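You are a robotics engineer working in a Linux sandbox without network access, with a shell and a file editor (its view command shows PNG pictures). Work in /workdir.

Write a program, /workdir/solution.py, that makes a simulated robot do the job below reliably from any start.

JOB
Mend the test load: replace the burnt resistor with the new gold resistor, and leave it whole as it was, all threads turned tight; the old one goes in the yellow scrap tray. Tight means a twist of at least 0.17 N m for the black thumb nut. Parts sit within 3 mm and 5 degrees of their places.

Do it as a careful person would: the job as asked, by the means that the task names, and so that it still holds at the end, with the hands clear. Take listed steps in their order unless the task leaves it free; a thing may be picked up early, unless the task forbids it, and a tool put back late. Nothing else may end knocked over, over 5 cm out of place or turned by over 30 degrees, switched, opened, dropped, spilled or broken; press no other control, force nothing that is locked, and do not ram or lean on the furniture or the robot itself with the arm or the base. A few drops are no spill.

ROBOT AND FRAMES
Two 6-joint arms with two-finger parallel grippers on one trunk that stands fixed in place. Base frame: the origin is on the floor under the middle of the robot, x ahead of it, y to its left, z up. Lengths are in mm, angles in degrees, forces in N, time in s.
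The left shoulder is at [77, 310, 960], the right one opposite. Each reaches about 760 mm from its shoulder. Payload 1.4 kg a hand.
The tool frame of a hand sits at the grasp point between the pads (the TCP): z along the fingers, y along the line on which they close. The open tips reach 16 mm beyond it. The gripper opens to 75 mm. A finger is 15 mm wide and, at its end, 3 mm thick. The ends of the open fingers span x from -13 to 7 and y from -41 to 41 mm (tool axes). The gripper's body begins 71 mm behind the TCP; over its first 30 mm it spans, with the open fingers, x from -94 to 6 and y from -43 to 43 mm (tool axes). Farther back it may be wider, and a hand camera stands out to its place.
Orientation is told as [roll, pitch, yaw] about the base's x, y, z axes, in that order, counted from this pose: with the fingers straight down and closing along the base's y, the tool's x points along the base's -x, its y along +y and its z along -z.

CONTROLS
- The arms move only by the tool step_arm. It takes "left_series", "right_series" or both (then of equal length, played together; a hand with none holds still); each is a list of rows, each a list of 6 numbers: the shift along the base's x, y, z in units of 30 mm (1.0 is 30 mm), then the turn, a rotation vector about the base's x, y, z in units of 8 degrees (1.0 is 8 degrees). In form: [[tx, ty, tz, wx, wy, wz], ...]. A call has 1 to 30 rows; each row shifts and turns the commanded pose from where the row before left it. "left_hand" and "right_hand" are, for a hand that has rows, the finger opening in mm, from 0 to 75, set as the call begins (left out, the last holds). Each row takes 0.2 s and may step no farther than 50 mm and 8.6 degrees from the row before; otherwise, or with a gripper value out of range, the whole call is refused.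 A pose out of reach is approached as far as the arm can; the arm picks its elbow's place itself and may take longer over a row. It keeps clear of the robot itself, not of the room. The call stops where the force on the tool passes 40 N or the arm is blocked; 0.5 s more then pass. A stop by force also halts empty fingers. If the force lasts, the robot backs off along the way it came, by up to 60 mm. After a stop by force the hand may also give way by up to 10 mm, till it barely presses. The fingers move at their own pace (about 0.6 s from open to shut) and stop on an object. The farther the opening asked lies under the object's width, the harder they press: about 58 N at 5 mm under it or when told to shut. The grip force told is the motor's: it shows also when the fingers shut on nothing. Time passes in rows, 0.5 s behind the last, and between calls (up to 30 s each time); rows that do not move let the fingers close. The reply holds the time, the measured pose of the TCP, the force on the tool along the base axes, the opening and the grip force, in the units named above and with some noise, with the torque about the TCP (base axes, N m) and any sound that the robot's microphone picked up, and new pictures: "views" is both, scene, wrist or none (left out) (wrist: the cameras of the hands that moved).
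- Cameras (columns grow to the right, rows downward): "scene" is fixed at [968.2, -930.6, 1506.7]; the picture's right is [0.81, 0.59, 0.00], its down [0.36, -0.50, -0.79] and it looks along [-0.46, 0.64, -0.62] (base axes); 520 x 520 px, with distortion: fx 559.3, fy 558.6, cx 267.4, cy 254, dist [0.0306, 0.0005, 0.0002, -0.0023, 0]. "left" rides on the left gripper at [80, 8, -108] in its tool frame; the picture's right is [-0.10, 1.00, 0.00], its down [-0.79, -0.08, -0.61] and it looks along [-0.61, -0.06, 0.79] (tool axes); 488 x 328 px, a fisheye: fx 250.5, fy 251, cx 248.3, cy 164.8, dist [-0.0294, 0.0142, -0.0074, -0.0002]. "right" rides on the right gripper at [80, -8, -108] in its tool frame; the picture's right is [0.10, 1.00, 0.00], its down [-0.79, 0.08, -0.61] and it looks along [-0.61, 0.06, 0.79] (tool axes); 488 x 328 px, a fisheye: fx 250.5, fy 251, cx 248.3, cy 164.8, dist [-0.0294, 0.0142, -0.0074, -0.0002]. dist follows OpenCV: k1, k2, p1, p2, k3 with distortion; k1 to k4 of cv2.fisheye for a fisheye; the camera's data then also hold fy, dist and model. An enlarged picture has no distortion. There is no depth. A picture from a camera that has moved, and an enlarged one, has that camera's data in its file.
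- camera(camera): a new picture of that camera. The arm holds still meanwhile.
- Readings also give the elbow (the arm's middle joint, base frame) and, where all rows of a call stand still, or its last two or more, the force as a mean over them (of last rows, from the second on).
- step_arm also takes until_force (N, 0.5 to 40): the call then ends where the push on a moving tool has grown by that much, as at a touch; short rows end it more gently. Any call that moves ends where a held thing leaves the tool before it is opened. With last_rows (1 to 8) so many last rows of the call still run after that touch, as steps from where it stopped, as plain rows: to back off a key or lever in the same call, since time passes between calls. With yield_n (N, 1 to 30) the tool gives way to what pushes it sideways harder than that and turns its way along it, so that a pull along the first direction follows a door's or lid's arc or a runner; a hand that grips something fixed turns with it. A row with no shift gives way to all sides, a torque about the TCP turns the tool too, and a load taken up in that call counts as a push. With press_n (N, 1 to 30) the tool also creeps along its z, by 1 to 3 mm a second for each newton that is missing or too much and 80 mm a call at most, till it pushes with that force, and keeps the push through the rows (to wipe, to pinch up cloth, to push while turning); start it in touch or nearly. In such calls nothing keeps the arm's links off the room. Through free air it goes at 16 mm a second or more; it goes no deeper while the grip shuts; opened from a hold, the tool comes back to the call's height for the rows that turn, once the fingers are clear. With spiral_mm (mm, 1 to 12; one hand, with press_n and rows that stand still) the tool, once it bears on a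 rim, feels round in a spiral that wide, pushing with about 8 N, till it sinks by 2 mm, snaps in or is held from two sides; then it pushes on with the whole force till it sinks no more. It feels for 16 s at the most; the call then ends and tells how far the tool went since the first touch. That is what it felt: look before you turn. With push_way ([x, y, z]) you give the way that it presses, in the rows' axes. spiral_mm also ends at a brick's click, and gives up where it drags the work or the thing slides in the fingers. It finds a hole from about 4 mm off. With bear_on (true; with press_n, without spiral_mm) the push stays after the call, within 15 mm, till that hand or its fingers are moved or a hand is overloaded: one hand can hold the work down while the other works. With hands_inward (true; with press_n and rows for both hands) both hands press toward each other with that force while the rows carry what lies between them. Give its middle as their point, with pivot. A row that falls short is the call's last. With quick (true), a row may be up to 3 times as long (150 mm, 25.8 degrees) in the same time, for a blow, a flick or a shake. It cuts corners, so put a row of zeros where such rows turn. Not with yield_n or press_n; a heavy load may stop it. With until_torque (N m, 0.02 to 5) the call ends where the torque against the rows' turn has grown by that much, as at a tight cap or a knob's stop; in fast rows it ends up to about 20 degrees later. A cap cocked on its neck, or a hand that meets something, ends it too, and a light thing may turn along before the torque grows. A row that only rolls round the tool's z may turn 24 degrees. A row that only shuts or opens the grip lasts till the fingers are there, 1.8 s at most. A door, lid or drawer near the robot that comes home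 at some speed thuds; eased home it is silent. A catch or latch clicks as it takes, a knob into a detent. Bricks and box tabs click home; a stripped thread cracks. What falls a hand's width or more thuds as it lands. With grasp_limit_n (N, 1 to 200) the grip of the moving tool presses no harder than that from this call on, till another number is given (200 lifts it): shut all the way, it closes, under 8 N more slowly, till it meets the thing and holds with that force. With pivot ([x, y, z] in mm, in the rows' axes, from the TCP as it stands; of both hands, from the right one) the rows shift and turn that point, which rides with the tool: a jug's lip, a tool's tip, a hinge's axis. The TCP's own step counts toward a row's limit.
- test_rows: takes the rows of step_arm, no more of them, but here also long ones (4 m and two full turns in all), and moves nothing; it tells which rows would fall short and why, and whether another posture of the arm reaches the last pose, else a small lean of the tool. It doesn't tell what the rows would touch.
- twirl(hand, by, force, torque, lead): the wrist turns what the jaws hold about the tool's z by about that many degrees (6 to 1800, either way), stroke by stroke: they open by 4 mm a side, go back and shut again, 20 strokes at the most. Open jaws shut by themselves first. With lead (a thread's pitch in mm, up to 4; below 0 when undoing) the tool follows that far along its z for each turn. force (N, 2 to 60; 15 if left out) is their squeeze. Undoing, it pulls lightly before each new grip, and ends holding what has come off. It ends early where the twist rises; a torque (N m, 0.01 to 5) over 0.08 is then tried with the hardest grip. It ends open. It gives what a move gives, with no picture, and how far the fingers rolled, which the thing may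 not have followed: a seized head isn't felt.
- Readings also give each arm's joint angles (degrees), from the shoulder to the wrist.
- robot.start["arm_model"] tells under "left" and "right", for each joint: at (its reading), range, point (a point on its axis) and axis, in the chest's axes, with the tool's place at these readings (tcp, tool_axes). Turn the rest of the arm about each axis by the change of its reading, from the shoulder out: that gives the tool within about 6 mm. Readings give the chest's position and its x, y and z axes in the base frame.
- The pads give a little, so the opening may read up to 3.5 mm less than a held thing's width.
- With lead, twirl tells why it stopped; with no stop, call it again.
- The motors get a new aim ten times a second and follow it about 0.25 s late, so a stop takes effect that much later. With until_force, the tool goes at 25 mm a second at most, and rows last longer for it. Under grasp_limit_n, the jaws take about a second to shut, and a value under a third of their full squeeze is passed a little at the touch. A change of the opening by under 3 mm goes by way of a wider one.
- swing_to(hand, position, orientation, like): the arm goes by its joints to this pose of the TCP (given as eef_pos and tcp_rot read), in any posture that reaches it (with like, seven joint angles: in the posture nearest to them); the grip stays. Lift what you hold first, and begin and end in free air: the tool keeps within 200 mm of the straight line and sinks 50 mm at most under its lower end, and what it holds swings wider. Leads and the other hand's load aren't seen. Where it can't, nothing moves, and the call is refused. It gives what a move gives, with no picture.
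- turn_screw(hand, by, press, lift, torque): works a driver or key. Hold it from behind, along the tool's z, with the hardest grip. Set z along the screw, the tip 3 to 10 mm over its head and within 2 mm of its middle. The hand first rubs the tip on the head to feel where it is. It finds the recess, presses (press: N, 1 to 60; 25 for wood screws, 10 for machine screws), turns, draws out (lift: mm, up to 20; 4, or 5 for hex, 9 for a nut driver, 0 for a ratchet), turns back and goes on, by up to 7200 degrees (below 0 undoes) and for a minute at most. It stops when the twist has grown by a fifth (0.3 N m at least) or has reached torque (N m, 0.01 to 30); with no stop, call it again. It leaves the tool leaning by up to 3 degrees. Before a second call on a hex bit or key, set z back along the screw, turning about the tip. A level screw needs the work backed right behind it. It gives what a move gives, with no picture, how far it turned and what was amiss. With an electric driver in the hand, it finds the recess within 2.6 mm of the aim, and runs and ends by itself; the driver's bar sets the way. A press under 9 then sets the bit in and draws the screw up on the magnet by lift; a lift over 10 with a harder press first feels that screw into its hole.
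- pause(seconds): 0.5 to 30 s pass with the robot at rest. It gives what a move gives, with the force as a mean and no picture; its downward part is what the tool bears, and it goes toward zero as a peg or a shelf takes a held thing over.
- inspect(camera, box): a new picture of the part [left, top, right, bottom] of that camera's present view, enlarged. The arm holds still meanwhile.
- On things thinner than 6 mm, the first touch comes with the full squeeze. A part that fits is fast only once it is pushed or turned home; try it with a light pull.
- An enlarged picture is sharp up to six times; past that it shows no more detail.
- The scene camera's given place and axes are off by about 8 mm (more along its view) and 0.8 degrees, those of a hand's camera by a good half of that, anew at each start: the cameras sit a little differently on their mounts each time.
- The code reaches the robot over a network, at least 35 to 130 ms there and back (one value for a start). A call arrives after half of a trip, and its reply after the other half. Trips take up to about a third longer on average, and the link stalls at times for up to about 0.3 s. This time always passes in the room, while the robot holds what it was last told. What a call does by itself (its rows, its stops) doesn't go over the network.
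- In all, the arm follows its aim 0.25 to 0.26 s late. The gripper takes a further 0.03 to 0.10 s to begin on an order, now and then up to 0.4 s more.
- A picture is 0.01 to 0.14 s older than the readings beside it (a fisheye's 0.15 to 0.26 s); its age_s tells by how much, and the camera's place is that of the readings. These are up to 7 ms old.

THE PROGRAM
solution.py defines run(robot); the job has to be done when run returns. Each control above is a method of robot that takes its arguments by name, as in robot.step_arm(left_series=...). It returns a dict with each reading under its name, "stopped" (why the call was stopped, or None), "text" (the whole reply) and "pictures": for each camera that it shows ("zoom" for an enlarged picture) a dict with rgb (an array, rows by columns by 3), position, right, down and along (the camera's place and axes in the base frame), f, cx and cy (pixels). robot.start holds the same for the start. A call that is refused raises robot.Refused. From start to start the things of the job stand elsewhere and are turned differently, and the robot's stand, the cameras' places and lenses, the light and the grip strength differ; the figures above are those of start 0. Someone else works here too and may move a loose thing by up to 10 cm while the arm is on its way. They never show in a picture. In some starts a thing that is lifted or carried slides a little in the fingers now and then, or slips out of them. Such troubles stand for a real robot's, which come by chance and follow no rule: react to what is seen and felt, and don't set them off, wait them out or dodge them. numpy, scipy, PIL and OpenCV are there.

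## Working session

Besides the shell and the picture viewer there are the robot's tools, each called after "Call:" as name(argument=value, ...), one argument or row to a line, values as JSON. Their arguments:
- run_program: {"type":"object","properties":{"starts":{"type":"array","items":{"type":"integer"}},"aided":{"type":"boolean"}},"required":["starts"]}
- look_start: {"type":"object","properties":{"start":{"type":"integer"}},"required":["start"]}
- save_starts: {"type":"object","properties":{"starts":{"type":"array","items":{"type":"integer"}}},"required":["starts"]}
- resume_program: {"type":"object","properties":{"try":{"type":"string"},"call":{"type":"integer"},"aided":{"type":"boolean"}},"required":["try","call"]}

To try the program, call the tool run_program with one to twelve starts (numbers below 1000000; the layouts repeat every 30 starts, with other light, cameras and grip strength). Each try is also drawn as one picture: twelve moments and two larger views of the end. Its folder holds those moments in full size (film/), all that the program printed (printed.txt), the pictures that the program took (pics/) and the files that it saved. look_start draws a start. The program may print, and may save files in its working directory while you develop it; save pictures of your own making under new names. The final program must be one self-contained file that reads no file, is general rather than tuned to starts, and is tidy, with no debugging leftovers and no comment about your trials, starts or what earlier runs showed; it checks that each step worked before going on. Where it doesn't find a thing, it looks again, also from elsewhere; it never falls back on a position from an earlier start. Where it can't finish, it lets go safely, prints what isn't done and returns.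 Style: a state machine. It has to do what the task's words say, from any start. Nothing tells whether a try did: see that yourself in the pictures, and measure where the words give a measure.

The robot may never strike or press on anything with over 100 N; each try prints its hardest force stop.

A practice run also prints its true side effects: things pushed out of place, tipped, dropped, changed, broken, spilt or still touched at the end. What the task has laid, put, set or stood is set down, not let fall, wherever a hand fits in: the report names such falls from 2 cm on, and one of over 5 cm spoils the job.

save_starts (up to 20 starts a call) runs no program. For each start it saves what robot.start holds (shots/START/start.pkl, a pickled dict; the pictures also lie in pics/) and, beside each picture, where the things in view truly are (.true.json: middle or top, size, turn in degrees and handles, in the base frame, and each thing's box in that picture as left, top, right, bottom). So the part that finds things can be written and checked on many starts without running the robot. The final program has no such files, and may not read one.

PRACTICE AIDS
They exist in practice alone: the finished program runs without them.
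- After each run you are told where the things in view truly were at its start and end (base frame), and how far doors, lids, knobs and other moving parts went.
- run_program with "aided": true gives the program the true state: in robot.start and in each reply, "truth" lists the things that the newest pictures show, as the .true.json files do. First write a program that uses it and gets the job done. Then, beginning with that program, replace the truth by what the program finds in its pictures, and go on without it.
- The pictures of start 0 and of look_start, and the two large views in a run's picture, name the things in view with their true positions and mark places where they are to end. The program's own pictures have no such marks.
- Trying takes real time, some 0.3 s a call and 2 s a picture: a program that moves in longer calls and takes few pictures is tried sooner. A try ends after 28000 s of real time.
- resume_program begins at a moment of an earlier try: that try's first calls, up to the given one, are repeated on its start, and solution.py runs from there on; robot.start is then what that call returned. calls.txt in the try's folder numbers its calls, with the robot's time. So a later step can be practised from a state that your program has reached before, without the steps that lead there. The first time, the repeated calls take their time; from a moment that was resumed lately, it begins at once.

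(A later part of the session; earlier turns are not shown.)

```bash
cd /workdir; sed -n 250,460p src/g_bench.py; cat src/h_swing.py
```

```text
        return best([fit, *(self.fitted(part, view, each.pose, 5, 12) for each in rough)])

    def find(self, part, first=LOOKOUTS[0]):
        """Looks for a part afresh: where it last was or else at a first spot, and then all over the bench."""
        first = first if part.place is None else part.place[:2, 3]
        part.place, part.seated = None, False
        for spot in [first, *sorted(LOOKOUTS, key=lambda spot: length(np.subtract(first, spot)))]:
            self.look_down_on(spot)
            for places in self.guesses(part, self.arm.look()):
                view = self.arm.look_at(np.vstack([apply(place, part.shape.corners) for place in places]), 20)
                fit = self.best_fit(part, view, places)
                if self.convinces(part, fit):
                    self.take(part, view, fit)
                    return self.judge_seat(part, view)
        raise Setback(f"the {part.name} is not to be found")

    def locate(self, part):
        """Makes sure where a part lies, and whether it is in its seat."""
        if part.place is not None:
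            self.look_down_on(part.place[:2, 3], part.place[2, 3] + 90)
            with suppress(Setback):
                if is_in_case(part.place[:3, 3]):
                    view = self.sight_case(8)
                    if part is self.burnt and part.seated and self.is_sooty(view, part.seat):
                        return
                return self.judge_seat(part, self.see(part, 8))
        self.find(part)

    def is_sooty(self, view, place):
        """Whether the top of a resistor at this place is much darker than those of the sound ones."""
        top = np.stack(np.meshgrid(np.linspace(-24, 24, 13), np.linspace(-6, 6, 5), [20]), -1)[:, :, 0]
        shades = [np.median(view.colours(apply(flat(0, y, SOCKET_FLOOR), top))[..., 1]) for y in SOCKET_YS]
        return np.median(view.colours(apply(place, top))[..., 1]) < .45 * max(shades)

    def judge_seat(self, part, view):
        """Notes whether a part just seen is in its seat; for a nut, whether it is on its stud and how high."""
        if part.seat is None:
            return
        middle = part.shape.corners.mean(0)
        ray, target = apply(part.place, middle) - view.eye, apply(part.seat, middle)
        if part.shape is NUT:
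            offset = view.eye + ray * ((target - view.eye)[:2] @ ray[:2]) / (ray[:2] @ ray[:2]) - target
            part.seated = length(offset[:2]) < 3.5 and -3.5 < offset[2] < THREAD_LENGTH + 4.5
            place = raised(part.seat, offset[2])
        else:
            depth = np.clip(length(target - view.eye) - length(ray), -8, 2.5)
            sideways, upward = min(misfit(part.shape, pose(depth * unit(ray)) @ part.place, part.seat @ flat(0, 0, 0, turn))
                                   for turn in (0, 180))
            part.seated, place = sideways < 2.5 and upward < 2, part.seat
        if part.seated:
            part.place = place

    def read_sockets(self):
        """Tells the burnt resistor from the sound ones by the ends that show beside the heat sink."""
        view = self.sight_case(8)
        end = np.stack(np.meshgrid(np.linspace(-26, -21, 4), np.linspace(-5, 5, 5), [SINK_SEAT]), -1)[:, :, 0]
        golds = [np.mean(view.colours(end + [0, y, 0]) @ GOLD) for y in SOCKET_YS]
        sound = [y for y, gold in zip(SOCKET_YS, golds) if gold > .5 * max(golds)]
        if len(sound) != len(SOCKET_YS) - 1:
            raise Setback("the burnt resistor is not to be told from the others")
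        self.case, self.sound = case_shape(sound), [flat(0, y, SOCKET_FLOOR) for y in sound]
        self.burnt.seat = self.burnt.place = self.spare.seat = flat(0, SOCKET_YS[np.argmin(golds)], SOCKET_FLOOR)
        self.burnt.seated = True

    def read_label(self):
        """Notes how the labels of the sound resistors read."""
        view = self.sight_case(8)
        self.label = unit(sum(print_on(view, place) for place in self.sound))

    # ---- planning

    def free_ground(self, view):
        """For the board's top and for the table, where a part may reach: bare ground, and a little over the board's edge."""
        colours, seen = self.ground(view, BOARD_TOP)
        teal = cv2.morphologyEx(is_teal(*colours).astype(np.uint8), cv2.MORPH_CLOSE, np.ones((5, 5))) > 0
        board = seen & np.where(OFF_BOARD < -6, teal, OFF_BOARD < 14)
        colours, seen = self.ground(view, 0.0)
        shades = np.log(np.stack([cv2.GaussianBlur(colour, (0, 0), 1) for colour in np.maximum(colours, 0)]) + 20)
        plain = (np.max([np.hypot(*np.gradient(shade)) for shade in shades], 0) < .07) & (np.ptp(shades, axis=0) < .25)
        table = seen & plain & (OFF_BOARD > 0) & (np.abs(MAP[..., 0] + 10) < 105) & (MAP[..., 1] > 0)
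        return {BOARD_TOP: cv2.erode(board.astype(np.uint8), np.ones((5, 5))) > 0,
                0.0: cv2.erode(table.astype(np.uint8), np.ones((13, 13))) > 0}

    def attitudes(self, part, yaw):
        """The ways, each with its cost, in which a part may be set down with this heading.

        The new resistor is to come nearer to the way it goes in. It may be let go on an edge, so that it tips over
        onto a face. If that is a side, its label best faces away from the case, where the hand can roll it on.
        """
        if part is not self.spare:
            return [Goal(0, flat(0, 0, 0, yaw))]
        goals = []
        for face, tip in product((0, 90, -90, 180), (0, -20, 20, -30, 30)):
            place = rolled(flat(0, 0, 0, yaw), face + tip)
            turned = abs(wrap(yaw - 180 * (face == 90)))
            goals.append(Goal(abs(face) + tip ** 2 / 50 + (turned / 10 + 20 * (turned > 60)) / (3 if tip else 1),
                              raised(place, -apply(place, part.shape.corners)[:, 2].min())))
        return goals

    def parking(self, part):
        """Free places where a part can be set down."""
        self.look_down_on((-45, min(part.aside[1] - 75, 240)), 190, square=True)
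        free, goals = self.free_ground(self.arm.look()), []
        open_ground = (np.abs(MAP) > BRACKETS.corners.max(0)[:2]).any(2).astype(np.uint8)
        for other in self.parts:
            if other is not part and other.place is not None and not other.seated:
                cv2.fillConvexPoly(open_ground, footprint(apply(other.place, other.shape.corners)[:, :2] - MAP[0, 0]), 0)
        room = cv2.distanceTransform(open_ground, cv2.DIST_L2, 5) * MAP_STEP - 22 * (part is self.spare)
        for yaw, (level, bare) in product(range(0, 360, 20 if part.small else 90), free.items()):
            outline = footprint(apply(flat(0, 0, 0, yaw), part.shape.corners)[:, :2] + 55 * MAP_STEP)
            gaps = cv2.erode(room * bare, cv2.fillConvexPoly(np.zeros((111, 111), np.uint8), outline, 1), borderValue=0)
            fits = (gaps > 8) & ((OFF_BOARD < -18) | (level == 0))
            spots, attitudes = MAP[fits], self.attitudes(part, yaw)
            costs = np.hypot(*(spots - part.aside).T) / 10 + np.maximum(25 - gaps[fits], 0) / 2
            for _ in range(5):
                if len(spots):
                    spot = spots[np.argmin(costs)]
                    goals += [Goal(costs.min() + cost, pose([*spot, level]) @ place) for cost, place in attitudes]
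                    apart = np.hypot(*(spots - spot).T) > 32
                    spots, costs = spots[apart], costs[apart]
        return goals

    def tray_places(self):
        """Where the burnt resistor can be laid in the tray: flat, or tipped so that the arm reaches farther."""
        tray, goals = self.tray.place, []
        axis = rot([0, 0, self.arm.bearing(tray[:3, 3]) - heading(tray)])[:, 1]
        for x, y, yaw, tip in product((0, -18, 18), (0, -18, 18), range(0, 360, 15), (0, 10, 20)):
            place = pose([x, y, 0], rot(-tip * axis)) @ flat(0, 0, 0, yaw)
            corners = apply(place, BURNT.corners)
            if (np.abs(corners[:, :2]) < [50, 35]).all():
                goals.append(Goal(np.hypot(x, y) / 5 + tip, tray @ raised(place, TRAY_FLOOR - corners[:, 2].min())))
        return goals

    def is_in_tray(self, part):
        return (np.abs(apply(inverse(self.tray.place) @ part.place, 10 * UP) - [0, 0, 14]) < [50, 35, 10]).all()

    def clearance(self, tool, width, part=None, carried=None, lift=0.0):
        """The least gap between the hand, with what it carries, and all things but one part; the fingers count as lifted."""
        points = np.vstack([apply(raised(tool, lift), finger_probes(round(width))), apply(tool, WRIST.probes(12))])
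        if carried is not None:
            points = np.vstack([points, apply(tool @ carried.hold, carried.shape.probes())])
        points = points[points[:, 2] < max(100, points[:, 2].min() + 1)]
        things = [(BOARD, np.eye(4)), (BRACKETS, np.eye(4)), *self.others(part)]
        return min(points[:, 2].min(), *(shape.gaps(apply(inverse(place), points)).min() for shape, place in things))

    def allows(self, tool, grip, part, gap=2.5):
        """Whether the hand can come down to a pose with its fingers open, and keep a gap from other things.

        A hold that has been taken is never quite the one planned, and so has some slack.
        """
        slack, (yaw, lean, roll) = 0 if part.hold is None else 4, hand_angles(tool)
        return (min(LEANS) - 2 - slack < lean < max(LEANS) + 2 + slack and abs(roll) < 30
                and abs(wrap(yaw - self.arm.bearing(tool[:3, 3]))) < 135
                and all(self.arm.margin(raised(tool, height)) > -slack - height / 15 for height in (0, 45))
                and self.clearance(tool, grip.opening, part, lift=gap + .5 + slack) > gap)

    def strain(self, tool):
        yaw, lean, _ = hand_angles(tool)
        return (wrap(yaw - self.arm.bearing(tool[:3, 3])) / 40) ** 2 + abs(lean - LEANS[0]) / 4 + 15 * (lean < 0)

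    def ways_to_hold(self, part, leans=LEANS):
        """The holds that the hand can take on a part where it lies."""
        ways = []
        for grip, lean in product(part.grips, leans):
            tool = resting(part) @ flat(0, 0, 0, grip.yaw) @ pose([grip.shift, 0, 0]) @ hand_above(grip.tips, 0, lean)
            if self.allows(tool, grip, part, .5):
                hold = inverse(tool) @ part.place
                cramp = sum(cost for gap, cost in ((2.5, 50), (7, 6)) if not self.allows(tool, grip, part, gap))
                failures = sum(length(difference(hold, bad)) < 9 for bad in part.bad_holds)
                ways.append(Way(grip.cost + self.strain(tool) + cramp + 15 * failures, grip, hold))
        return ways

    def choose(self, part, ways, goals):
        """The easiest way to hold and the goal pose that go together; None for both if there are none."""
        pairs = [(way, goal, goal.pose @ inverse(way.hold)) for way, goal in product(ways, goals)]
        pairs.sort(key=lambda pair: pair[0].cost + pair[1].cost + self.strain(pair[2]))
        return next(((way, goal.pose) for way, goal, tool in pairs if self.allows(tool, way.grip, part)), (None, None))

    def travel(self, target, opening=None):
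        """Moves to a pose, as low over the things in between as is safe."""
        arm = self.arm
        carried = next((part for part in self.parts if part.hold is not None), None)
        heights = [apply(tool, GRIP_POINT)[2] for tool in (arm.tool, target)]
        for level in np.arange(min(heights), 130, 12).tolist() + [130]:
            corners = [arm.above(tool, level - height) for tool, height in zip((arm.tool, target), heights)]
            if all(self.clearance(tool, max(arm.width, opening or 0), carried, carried) > 12
                   for tool in arm.path(*corners, 15, 15)):
                break
        arm.go(*corners, target, opening=opening)


def is_in_case(point, border=0.0):
    return (np.abs(point[:2]) - border < [50, 92]).all()


def resting(part):
    """A part's pose; for a resistor, rolled so that the face that it lies on counts as its underside."""
    angles = (0, 90, -90, 180) if part.shape in (RESISTOR, BURNT) else (0,)
    return min((rolled(part.place, angle) for angle in angles), key=tilt)


def footprint(points):
    """The outline of points, in cells of the map."""
    return cv2.convexHull(np.round(points[:, ::-1] / MAP_STEP).astype(np.int32))


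@cache
def finger_probes(width):
    return Shape(finger_solids(width)).probes(4)


# ------------------------------------------------------------------ turning a nut

LEAST_SWING = 40


class Swing:
    """The hand's arc round a stud, from its low to its high yaw. A rise is the nut's height over its seat.

    The camera tells at both ends and in the middle where the stud lies for the arm in that posture.
    """

    def __init__(self, bench, nut, leans=(22, 29, 36)):
        self.bench, self.arm, self.nut, self.sightings = bench, bench.arm, nut, {}
        self.grip = nut.grips[0]
        ranges = {lean: self.range(hand_above(self.grip.tips, 0, lean)) for lean in leans}
        self.lean = max(leans, key=lambda lean: np.ptp(ranges[lean]) - 3 * lean)
        self.hand, (self.low, self.high) = hand_above(self.grip.tips, 0, self.lean), ranges[self.lean]
        self.span = self.high - self.low
        self.advance = max(self.span, LEAST_SWING) / 360 * THREAD_PITCH

    def strokes(self, height):
        """How many whole strokes go into so much of the thread."""
        return int(height / self.advance)

    def range(self, hand):
        centre, ends = self.nut.seat[:3, 3], []
        for way in (-10, 10):
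            yaw = self.arm.bearing(centre)
            for _ in range(10):
                yaw += way * self.bench.allows(flat(*centre, yaw + way) @ hand, self.grip, self.nut)
            ends.append(yaw)
        spare = max(ends[1] - ends[0] - 180, 0) / 2
        return ends[0] + spare, ends[1] - spare

    def poses(self, yaws, rises):
        centres = [(self.arm.calibration.tool(joints) @ seen)[:3, 3] for joints, seen in self.sightings.values()]
        terms = np.polyfit(list(self.sightings), centres, 2) if len(centres) == 3 else [self.nut.seat[:3, 3]]
        return [flat(*(np.polyval(terms, yaw) + rise * UP), yaw) @ self.hand for yaw, rise in zip(yaws, rises)]

    def at(self, yaw, rise):
        return self.poses([yaw], [rise])[0]

    def sight(self, yaw):
        view = self.bench.sight_case(6)
        self.sightings[yaw] = view.joints, inverse(view.tool) @ self.nut.seat

    def measure(self, start, end, rise, opening=None):
        """Runs through the arc without touching the nut, and comes back to its start."""
        self.bench.travel(self.at(start, rise + 25), opening)
        self.bench.sight_case(8)
        for yaw in (start, (start + end) / 2, end):
            self.arm.go(self.at(yaw, rise))
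            self.sight(yaw)
        self.arm.go(self.at(start, rise))

    def arc(self, start, end, rises, step):
        count = int(np.ceil(abs(end - start) / step)) + 1
        return self.poses(np.linspace(start, end, count)[1:], np.linspace(*rises, count)[1:])

    def stroke(self, start, end, force):
        """Grips the nut and turns it, following the thread."""
        nut, before = self.nut, self.nut.rise
        nut.rise = float(np.clip(before + np.sign(end - start) * self.advance, 0, THREAD_LENGTH))
        nut.place = raised(nut.seat, nut.rise)
        self.arm.play(self.arc(start, end, (before, nut.rise), 22), 0, wait=5, quick=True, grasp_limit_n=force)
        if abs(self.arm.width - self.grip.width) > 4:
            raise Setback("the fingers lost the nut")

    def back(self, start, end, look):
        """Lets go of the nut and swings back to the start; there it may take a fresh look."""
        self.arm.play(self.arc(end, start, [self.nut.rise] * 2, 22), self.grip.opening - 4, wait=2, quick=True)
        if look:
            self.sight(start)
            self.arm.play([self.at(start, self.nut.rise)])

    def rise_seen(self):
        self.bench.sight_case()
        self.bench.judge_seat(self.nut, self.bench.see(self.nut))
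        if not self.nut.seated:
            raise Setback("the nut is not on its stud")
        return float(np.clip(self.nut.place[2, 3] - NUT_SEAT, 0, THREAD_LENGTH))

    def twist(self):
        """The twist that the hand puts on the nut, clockwise."""
        turn = self.arm.calibration.origin[:3, :3]
        lever = (self.arm.tool[:3, 3] - self.nut.seat[:3, 3]) / 1000
        return (turn @ self.arm.moment + np.cross(lever, turn @ self.arm.force))[2]
```

```bash
cd /workdir; cat src/i_job.py
```

```text
# ------------------------------------------------------------------ the job

Step = namedtuple("Step", "words state part", defaults=[None])

CASE_LOOKOUTS = ((330, 130), (330, -20), (420, 60), (260, 250), (260, -100))    # in the base frame
NUDGES = ((0, 0), (1.5, 0), (-1.5, 0), (0, 1), (0, -1), (3, 0), (-3, 0))    # along and across the camera's view
LIGHT_GRIP, FIRM_GRIP, HARD_GRIP = 14, 40, 60
TIGHT = 0.17
TRIES = 10


class Job:
    """The state machine. Each state is a method that returns the next; each step of the agenda names its first."""

    def __init__(self, robot):
        self.robot, self.arm = robot, Arm(robot, "left")
        self.bench = bench = Bench(self.arm)
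        self.agenda = [Step("move the right hand out of the way", self.make_room),
                       Step("find the case", self.find_case),
                       Step("calibrate hand and camera", self.calibrate),
                       Step("find the scrap tray", self.find_tray),
                       Step("find the new resistor and lay it face up", self.lay_face_up, bench.spare),
                       *(Step(f"take off the {part.name}", self.take_out, part) for part in (*bench.nuts, bench.cover)),
                       Step("find the burnt resistor", self.find_burnt),
                       Step("take out the heat sink", self.take_out, bench.sink),
                       Step("read the labels", self.read_labels),
                       Step("put the burnt resistor in the scrap tray", self.scrap, bench.burnt),
                       *(Step(f"fit the {part.name}", self.put_in, part)
                         for part in (bench.spare, bench.sink, bench.cover, *bench.nuts)),
                       Step("take the hand clear", self.withdraw)]
        self.tries = 0
        self.goals = self.goal = self.way = self.swing = None

    @property
    def part(self):
        return self.agenda[0].part

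    @property
    def hover(self):
        """The height over their hold at which the fingers are clear of the part."""
        return self.part.shape.corners[:, 2].max() - self.way.grip.tips + 6

    @property
    def poised(self):
        """The tool pose from which the fingers come down on the part."""
        return pose(self.hover * resting(self.part)[:3, 2]) @ self.part.place @ inverse(self.way.hold)

    def nudged(self, place):
        """A pose, and then others a little beside it."""
        turn = rot([0, 0, hand_angles(self.arm.tool)[0]])
        return [pose(turn @ [*nudge, 0]) @ place for nudge in NUDGES]

    def run(self):
        state = self.begin
        while state:
            try:
                state = state()
            except (Setback, self.robot.Refused) as setback:
                print(f"Could not {self.agenda[0].words}: {setback}")
                self.tries += 1
                state = self.recover if self.tries <= TRIES else self.give_up

    def begin(self):
        """Starts the present step, or starts it anew."""
        self.tries += 1 / 4
        return self.agenda[0].state if self.tries <= TRIES else self.give_up

    def finish(self):
        del self.agenda[0]
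        self.tries, self.goal = 0, None
        return self.begin if self.agenda else None

    # ---- getting ready

    def make_room(self):
        right = Arm(self.robot, "right")
        if right.point[1] > -200:
            right.go(pose([230, -300, right.tool[2, 3]], FINGERS_DOWN))
        return self.finish

    def find_case(self):
        """Finds the red cover and sets the work frame by it."""
        arm, calibration = self.arm, self.arm.calibration
        height = apply(self.arm.chain.tool, GRIP_POINT)[2]
        spots = [np.array([x, y, height]) for x, y in CASE_LOOKOUTS]
        for _ in range(2 * len(spots)):
            if not spots:
                break
            spot = spots.pop(0)
            arm.go(arm.over(spot, -arm.bearing(spot)), opening=0)
            view = arm.look()
            red = is_red(*cv2.GaussianBlur(view.image, (0, 0), .8).transpose(2, 0, 1)[:3])
            for patch in patches(cv2.morphologyEx(red.astype(np.uint8), cv2.MORPH_CLOSE, None))[:1]:
                middle, size, yaw = outline_of(view.on_plane(patch[:, ::-1], view.eye[2] - 300), COVER)
                scale = np.ptp(COVER.corners[:, 1]) / max(size[1], 1)
                guess = flat(*(view.eye + (np.r_[middle, view.eye[2] - 300] - view.eye) * scale), yaw)
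                fit = view.fit(COVER, guess, [20, 20, 30, 6, 6, 6], reach=12)
                fit = view.fit(COVER, fit.pose, [20, 20, 30, 6, 6, 6], search=10, reach=3)
                if fit.support > .75 and fit.count > 220:
                    calibration.origin = inverse(flat(*(fit.pose[:3, 3] - COVER_SEAT * UP), heading(fit.pose)))
                    calibration.learn(calibration.place(view), fit._replace(pose=calibration.origin @ fit.pose),
                                      self.bench.cover.seat)
                    return self.finish
                if len(patch) > 400 and .5 < scale < 2 and length(guess[:2, 3] - [70, 0] - spot[:2]) > 60:
                    spots.insert(0, np.r_[guess[:2, 3] - [70, 0], height])
        raise Setback("no red cover is to be seen")

    def calibrate(self):
        """Looks at the case from several sides, and at the fingertips against the bare board."""
        arm, calibration = self.arm, self.arm.calibration
        for point, turn in (((-20, 40, 170), 15), ((-10, 60, 135), -45), ((-30, -20, 135), 40)):
            arm.go(arm.over(np.array(point, float), turn), opening=60)
            self.bench.sight_case(16)
        tips = fingertip_shape(60)
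        for point in ((-50, 160, 70), (-50, 200, 70), (-10, 150, 70), (-10, 200, 70)):
            arm.go(raised(arm.tool, max(120 - arm.point[2], 0)), *(raised(arm.over(np.array(point, float)), h) for h in (50, 0)))
            view = arm.look_at(apply(arm.tool, tips.corners), 20)
            view.camera, view.tool, view.hand = calibration.nominal_mount, np.eye(4), Shape([])
            fit = best(view.fit(tips, pose(depth * unit(GRIP_POINT - view.eye)), [8, 8, 8, .4, .4, .4], search=14)
                       for depth in range(-18, 19, 6))
            if fit.support > .7:
                calibration.camera_shift = GRIP_POINT - apply(fit.pose, GRIP_POINT)
                calibration.update()
                arm.go(raised(arm.tool, 60), arm.over(np.array([-40.0, 40, 135])))
                self.bench.sight_case(12)
                return self.finish
        raise Setback("the fingertips do not show clearly")

    def find_tray(self):
        self.bench.find(self.bench.tray, (-20, -130))
        return self.finish

    def find_burnt(self):
        self.bench.look_down_on((-10, 0), 130, square=True)
        self.bench.read_sockets()
        return self.finish

    def read_labels(self):
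        self.bench.look_down_on((10, 0), 110, square=True)
        self.bench.read_label()
        return self.finish

    # ---- what is to be done with a part

    def lay_face_up(self):
        """Rolls the resistor over if it lies on a side. That takes room, and so comes before all other parts."""
        part, bench = self.part, self.bench
        bench.find(part)
        if tilt(part.place) < 45:
            return self.finish
        self.goals = bench.parking(part)
        return self.plan_hold

    def take_out(self):
        part, bench = self.part, self.bench
        bench.locate(part)
        if self.goal is not None and length((part.place - self.goal)[:3, 3]) < 30 and tilt(part.place) < 10:
            return self.finish
        self.goals = bench.parking(part)
        return self.unscrew if part.shape is NUT and part.seated else self.plan_hold

    def scrap(self):
        part, bench = self.part, self.bench
        bench.locate(part)
        if not part.seated:
            bench.locate(bench.tray)
            if bench.is_in_tray(part):
                return self.finish
        self.goals = bench.tray_places()
        return self.plan_hold

    def put_in(self):
        part, bench = self.part, self.bench
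        bench.locate(part)
        turns = range(0, 360, 15) if part.shape is NUT else [0]
        self.goals = [Goal(0, part.seat @ flat(0, 0, 0, turn)) for turn in turns]
        if part.seated and (part is not bench.spare or self.arm.snapped):
            return self.run_down if part.shape is NUT else self.finish
        leans = [Swing(bench, part).lean] if part.shape is NUT else [lean for lean in LEANS if lean > 0]
        ways = [way for way in bench.ways_to_hold(part, leans) if way.grip.opening == part.grips[0].opening and way.cost < 50]
        self.way, _ = bench.choose(part, ways, self.goals)
        if self.way:
            return self.approach
        self.goals = bench.parking(part)
        return self.plan_hold

    # ---- picking and placing

    def plan_hold(self):
        self.way, _ = self.bench.choose(self.part, self.bench.ways_to_hold(self.part), self.goals)
        if not self.way:
            raise Setback(f"there is no way to take hold of the {self.part.name}")
        return self.approach

    def approach(self):
        """Brings the open fingers over the part, and looks whether it still lies as planned."""
        part, bench = self.part, self.bench
        planned = part.place
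        for near in (False, True):
            if near:
                self.arm.go(raised(self.poised, 6), step=12)
                self.arm.settle(self.poised, 3)
            else:
                bench.travel(raised(self.poised, 50 - self.hover), self.way.grip.opening)
            if part.seated:
                bench.sight_case()
            else:
                bench.see(part, 8)
            if part.shape is NUT:
                part.place = pose(part.place[:3, 3], planned[:3, :3]) if tilt(part.place) < 1 else part.place
            if max(misfit(part.shape, planned, part.place)) > 10:
                return self.begin
        return self.press_home if part is bench.spare and part.seated else self.grasp

    def grasp(self):
        part, arm = self.part, self.arm
        arm.settle(self.poised)
        if not arm.feel(-self.hover, 7, 3, resting(part)[:3, 2]):
            part.bad_holds.append(self.way.hold)
            raise Setback("the fingers met something")
        arm.shut(FIRM_GRIP)
        part.hold = inverse(arm.tool) @ about(arm.point, self.way.grip.skew * UP) @ part.place
        self.check_hold()
        return self.lift

    def lift(self):
        """Draws the part straight up, without forcing it."""
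        part, arm = self.part, self.arm
        height, snapped = part.entry * part.seated + 8, part.seated and part.shape in (RESISTOR, BURNT)
        if not (self.comes_free(height, 12) if snapped else arm.feel(height, 4, 7)):
            raise Setback(f"the {part.name} does not come up")
        part.seated = False
        arm.go(raised(arm.tool, 12), step=6)
        return self.carry

    def comes_free(self, height, give):
        """Draws the held part up, and looks whether it has left the case behind."""
        before = self.bench.height_over_case()
        self.arm.feel(height, 3, give)
        return self.bench.height_over_case() - before > 2.2

    def check_hold(self):
        if abs(self.arm.width - self.way.grip.width) > 4:
            raise Setback(f"the fingers do not hold the {self.part.name}")

    def carry(self):
        part, bench = self.part, self.bench
        self.check_hold()
        if part is bench.burnt:
            bench.locate(bench.tray)
            self.goals = bench.tray_places()
        else:
            with suppress(Setback):
                bench.see(part)
        ways = [self.way._replace(hold=part.hold)]
        _, self.goal = bench.choose(part, ways, self.goals)
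        if self.goal is None:
            _, self.goal = bench.choose(part, ways, bench.parking(part))
        if self.goal is None:
            raise Setback(f"there is no place to put the {part.name}")
        to_seat = part.seat is not None and length((self.goal - part.seat)[:3, 3]) < 1
        if to_seat and part.shape is NUT:
            return self.start_thread
        bench.travel(raised(self.goal, part.entry + 20 if to_seat else 30) @ inverse(part.hold))
        self.check_hold()
        return self.insert if to_seat else self.set_down

    def set_down(self):
        """Lowers the part till it rests."""
        part, bench, arm = self.part, self.bench, self.arm
        if part is bench.burnt:
            before = bench.tray.place
            bench.see(bench.tray, 8)
            self.goal = bench.tray.place @ inverse(before) @ self.goal
        else:
            with suppress(Setback):
                bench.see(part)
        tool = self.goal @ inverse(part.hold)
        arm.go(raised(tool, 25), step=8)
        if not arm.feel(tool[2, 3] + 7 - arm.tool[2, 3], 9, 4.5):
            raise Setback("something lies in the way")
        if arm.feel(-21, 2.5, 2.5):
            raise Setback("there is no ground under the part")
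        return self.let_go

    def align(self, target):
        """Brings the held part to a pose over the case, looking at both."""
        part, bench = self.part, self.bench
        for attempt in range(7):
            self.check_hold()
            bench.sight_case()
            bench.see(part)
            if part.shape is NUT:
                target = pose(target[:3, 3], rot([0, 0, heading(part.place)]))
            sideways, upward = misfit(part.shape, part.place, target)
            if attempt and sideways < .65 + .15 * attempt and upward < 2.5:
                return
            self.arm.settle(raised(target, 2 * (upward > 8)) @ inverse(part.hold), .55)
        raise Setback(f"the {part.name} does not come into line")

    def insert(self):
        """Lowers the part into its seat; where it catches, tries a little to the side."""
        part, arm = self.part, self.arm
        snaps = part is self.bench.spare
        for attempt, target in enumerate(self.nudged(raised(self.goal, part.entry + 4))):
            self.align(target)
            above = arm.tool
            arm.feel(-part.entry - 20, 2.5, 3)
            gap = self.bench.where(part)[2, 3] - self.goal[2, 3]
            if (arm.snapped or gap < 1.2 + attempt / 4) if snaps else gap < 2.8:
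                part.seated = snaps
                return self.let_go
            arm.relax()
            arm.feel(above[2, 3] - arm.tool[2, 3], 4, 7)
        raise Setback(f"the {part.name} does not go in")

    def let_go(self):
        """Opens the fingers. A resistor in its socket is let go under the push, as easing that may pull it out."""
        part, arm = self.part, self.arm
        if not part.seated:
            arm.relax()
        part.place, part.hold = part.seat if part.seated else self.bench.where(part), None
        arm.open(self.way.grip.opening)
        arm.go(raised(arm.tool, 30), step=10)
        return self.begin

    def press_home(self):
        """Presses on the resistor with shut fingers till its socket snaps; if it doesn't, the resistor is set in anew."""
        arm, above = self.arm, self.poised
        arm.shut(FIRM_GRIP)
        arm.settle(above)
        arm.feel(-22, 2, 9)
        arm.go(above, step=4)
        if arm.snapped:
            return self.begin
        arm.open(self.way.grip.opening)
        return self.grasp

    # ---- the nuts

    def unscrew(self):
        """Turns the nut, stroke by stroke, till it lifts off."""
        nut, swing = self.part, Swing(self.bench, self.part)
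        ends = swing.low, swing.high
        swing.measure(*ends, nut.rise + 6, swing.grip.opening)
        if nut.rise:
            nut.rise = swing.rise_seen()
        self.arm.go(swing.at(swing.low, nut.rise), step=4)
        needed = swing.strokes(THREAD_LENGTH - nut.rise + .15)
        for count in range(needed + swing.strokes(2)):
            swing.stroke(*ends, LIGHT_GRIP if count else HARD_GRIP)
            if count >= needed and self.takes_off(swing):
                return self.carry
            swing.back(*ends, count % 4 == 0)
        raise Setback("the nut does not come off")

    def takes_off(self, swing):
        """Tries the nut with a light pull, and keeps it if it leaves the stud."""
        nut, arm = self.part, self.arm
        start, hold = arm.tool, inverse(arm.tool) @ self.bench.where(nut)
        arm.shut(FIRM_GRIP)
        if not self.comes_free(8, 4):
            arm.go(start, step=3)
            return False
        self.way, nut.hold, nut.seated, nut.rise = Way(0, swing.grip, hold), hold, False, THREAD_LENGTH
        arm.go(raised(arm.tool, 6), step=6)
        return True

    def start_thread(self):
        """Sets the nut on its stud, gives it a first turn and tries whether it holds."""
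        nut, arm, bench = self.part, self.arm, self.bench
        swing = Swing(bench, nut, [round(hand_angles(inverse(nut.hold))[1])])
        if swing.span < LEAST_SWING:
            self.goals = bench.parking(nut)
            return self.carry
        top = THREAD_LENGTH + 6
        bench.travel(swing.at(swing.high, top + 14))
        bench.sight_stud(nut)
        swing.measure(swing.high, swing.low, top + 5)
        for target in self.nudged(raised(nut.seat, top)):
            self.align(target)
            swing.sight(swing.high)
            swing.hand = inverse(flat(*(nut.seat[:3, 3] + top * UP), swing.high)) @ raised(arm.tool, top + NUT_SEAT - nut.place[2, 3])
            arm.feel(-top, 1.5, 2)
            nut.rise = THREAD_LENGTH - swing.advance
            arm.play(swing.arc(swing.high, swing.low, (THREAD_LENGTH - 2, nut.rise - 2), 8))
            arm.relax()
            if not self.takes_off(swing):
                return self.let_go
            arm.go(swing.at(swing.low, top + 5), swing.at(swing.high, top + 5))
        raise Setback("the thread does not take")

    def run_down(self):
        """Turns the nut down in long strokes, to just short of its seat."""
        nut, arm = self.part, self.arm
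        self.swing = swing = Swing(self.bench, nut)
        ends = swing.high, swing.low
        swing.measure(*ends, nut.rise + 6, swing.grip.opening)
        arm.go(swing.at(swing.high, nut.rise), step=4)
        for count in range(swing.strokes(nut.rise - .1)):
            swing.stroke(*ends, LIGHT_GRIP)
            swing.back(*ends, count % 4 == 0)
        rise = swing.rise_seen()
        if rise < 3.5:
            return self.tighten
        nut.rise = rise - 2
        arm.go(swing.at(swing.high, rise), step=4)
        if self.takes_off(swing):
            return self.carry
        raise Setback("the nut does not go down")

    def tighten(self):
        """Turns the nut on in small steps till the twist, less the joints' friction, is twice well over what is asked."""
        arm, swing = self.arm, self.swing
        self.part.rise, friction, tight = 0.0, [], 0
        for _ in range(swing.strokes(3.5)):
            yaw, twist = swing.high - 6, 0.0
            arm.play([swing.at(swing.high, 0), swing.at(yaw, 0)])
            friction.append(max(swing.twist(), .05))
            arm.shut(HARD_GRIP)
            while yaw > swing.low:
                yaw = max(yaw - (5 if twist > TIGHT / 2 or yaw > swing.high - 12 else 12), swing.low)
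                arm.play([swing.at(yaw, 0)])
                twist = swing.twist() - np.mean(friction)
                tight = tight + 1 if twist > 1.6 * TIGHT else 0
                if tight == 2:
                    arm.relax()
                    arm.open(swing.grip.opening)
                    arm.go(raised(arm.tool, 40), step=10)
                    return self.finish
            swing.back(swing.high, swing.low, True)
        raise Setback("the nut does not get tight")

    # ---- ends and setbacks

    def withdraw(self):
        self.bench.look_down_on((-20, 0), 190)
        print("The test load is mended.")
        return self.finish

    def recover(self):
        """Goes on with a part that is still held and free; else lets go, backs off and starts the step anew."""
        part, arm = self.part, self.arm
        arm.relax()
        if part and part.hold is not None:
            on_stud = part.shape is NUT and length((self.bench.where(part) - part.seat)[:3, 3]) < part.entry + 1
            if abs(arm.width - self.way.grip.width) <= 4 and not on_stud and arm.feel(part.entry + 8, 4, 7):
                part.seated = False
                return self.carry
            arm.relax()
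            part.place, part.hold = self.bench.where(part), None
        if arm.squeeze > 3:
            arm.open(min(arm.width + 14, 75))
        arm.go(arm.above(arm.tool, min(130 - arm.point[2], 50)), step=10)
        return self.begin

    def give_up(self):
        """Sets down what is held, takes the hand clear and tells what is left undone."""
        part, arm = self.part, self.arm
        if part and part.hold is not None:
            with suppress(Setback, self.robot.Refused):
                _, goal = self.bench.choose(part, [self.way._replace(hold=part.hold)], self.bench.parking(part))
                if goal is not None:
                    self.bench.travel(raised(goal, 15) @ inverse(part.hold))
            with suppress(Setback, self.robot.Refused):
                arm.feel(-arm.point[2], 3, 3)
        for move in (arm.relax, lambda: arm.open(min(arm.width + 14, 75)), lambda: arm.go(arm.above(arm.tool, 60), step=10)):
            with suppress(Setback, self.robot.Refused):
                move()
        print("Not done: " + "; ".join(step.words for step in self.agenda))


def run(robot):
    Job(robot).run()
```

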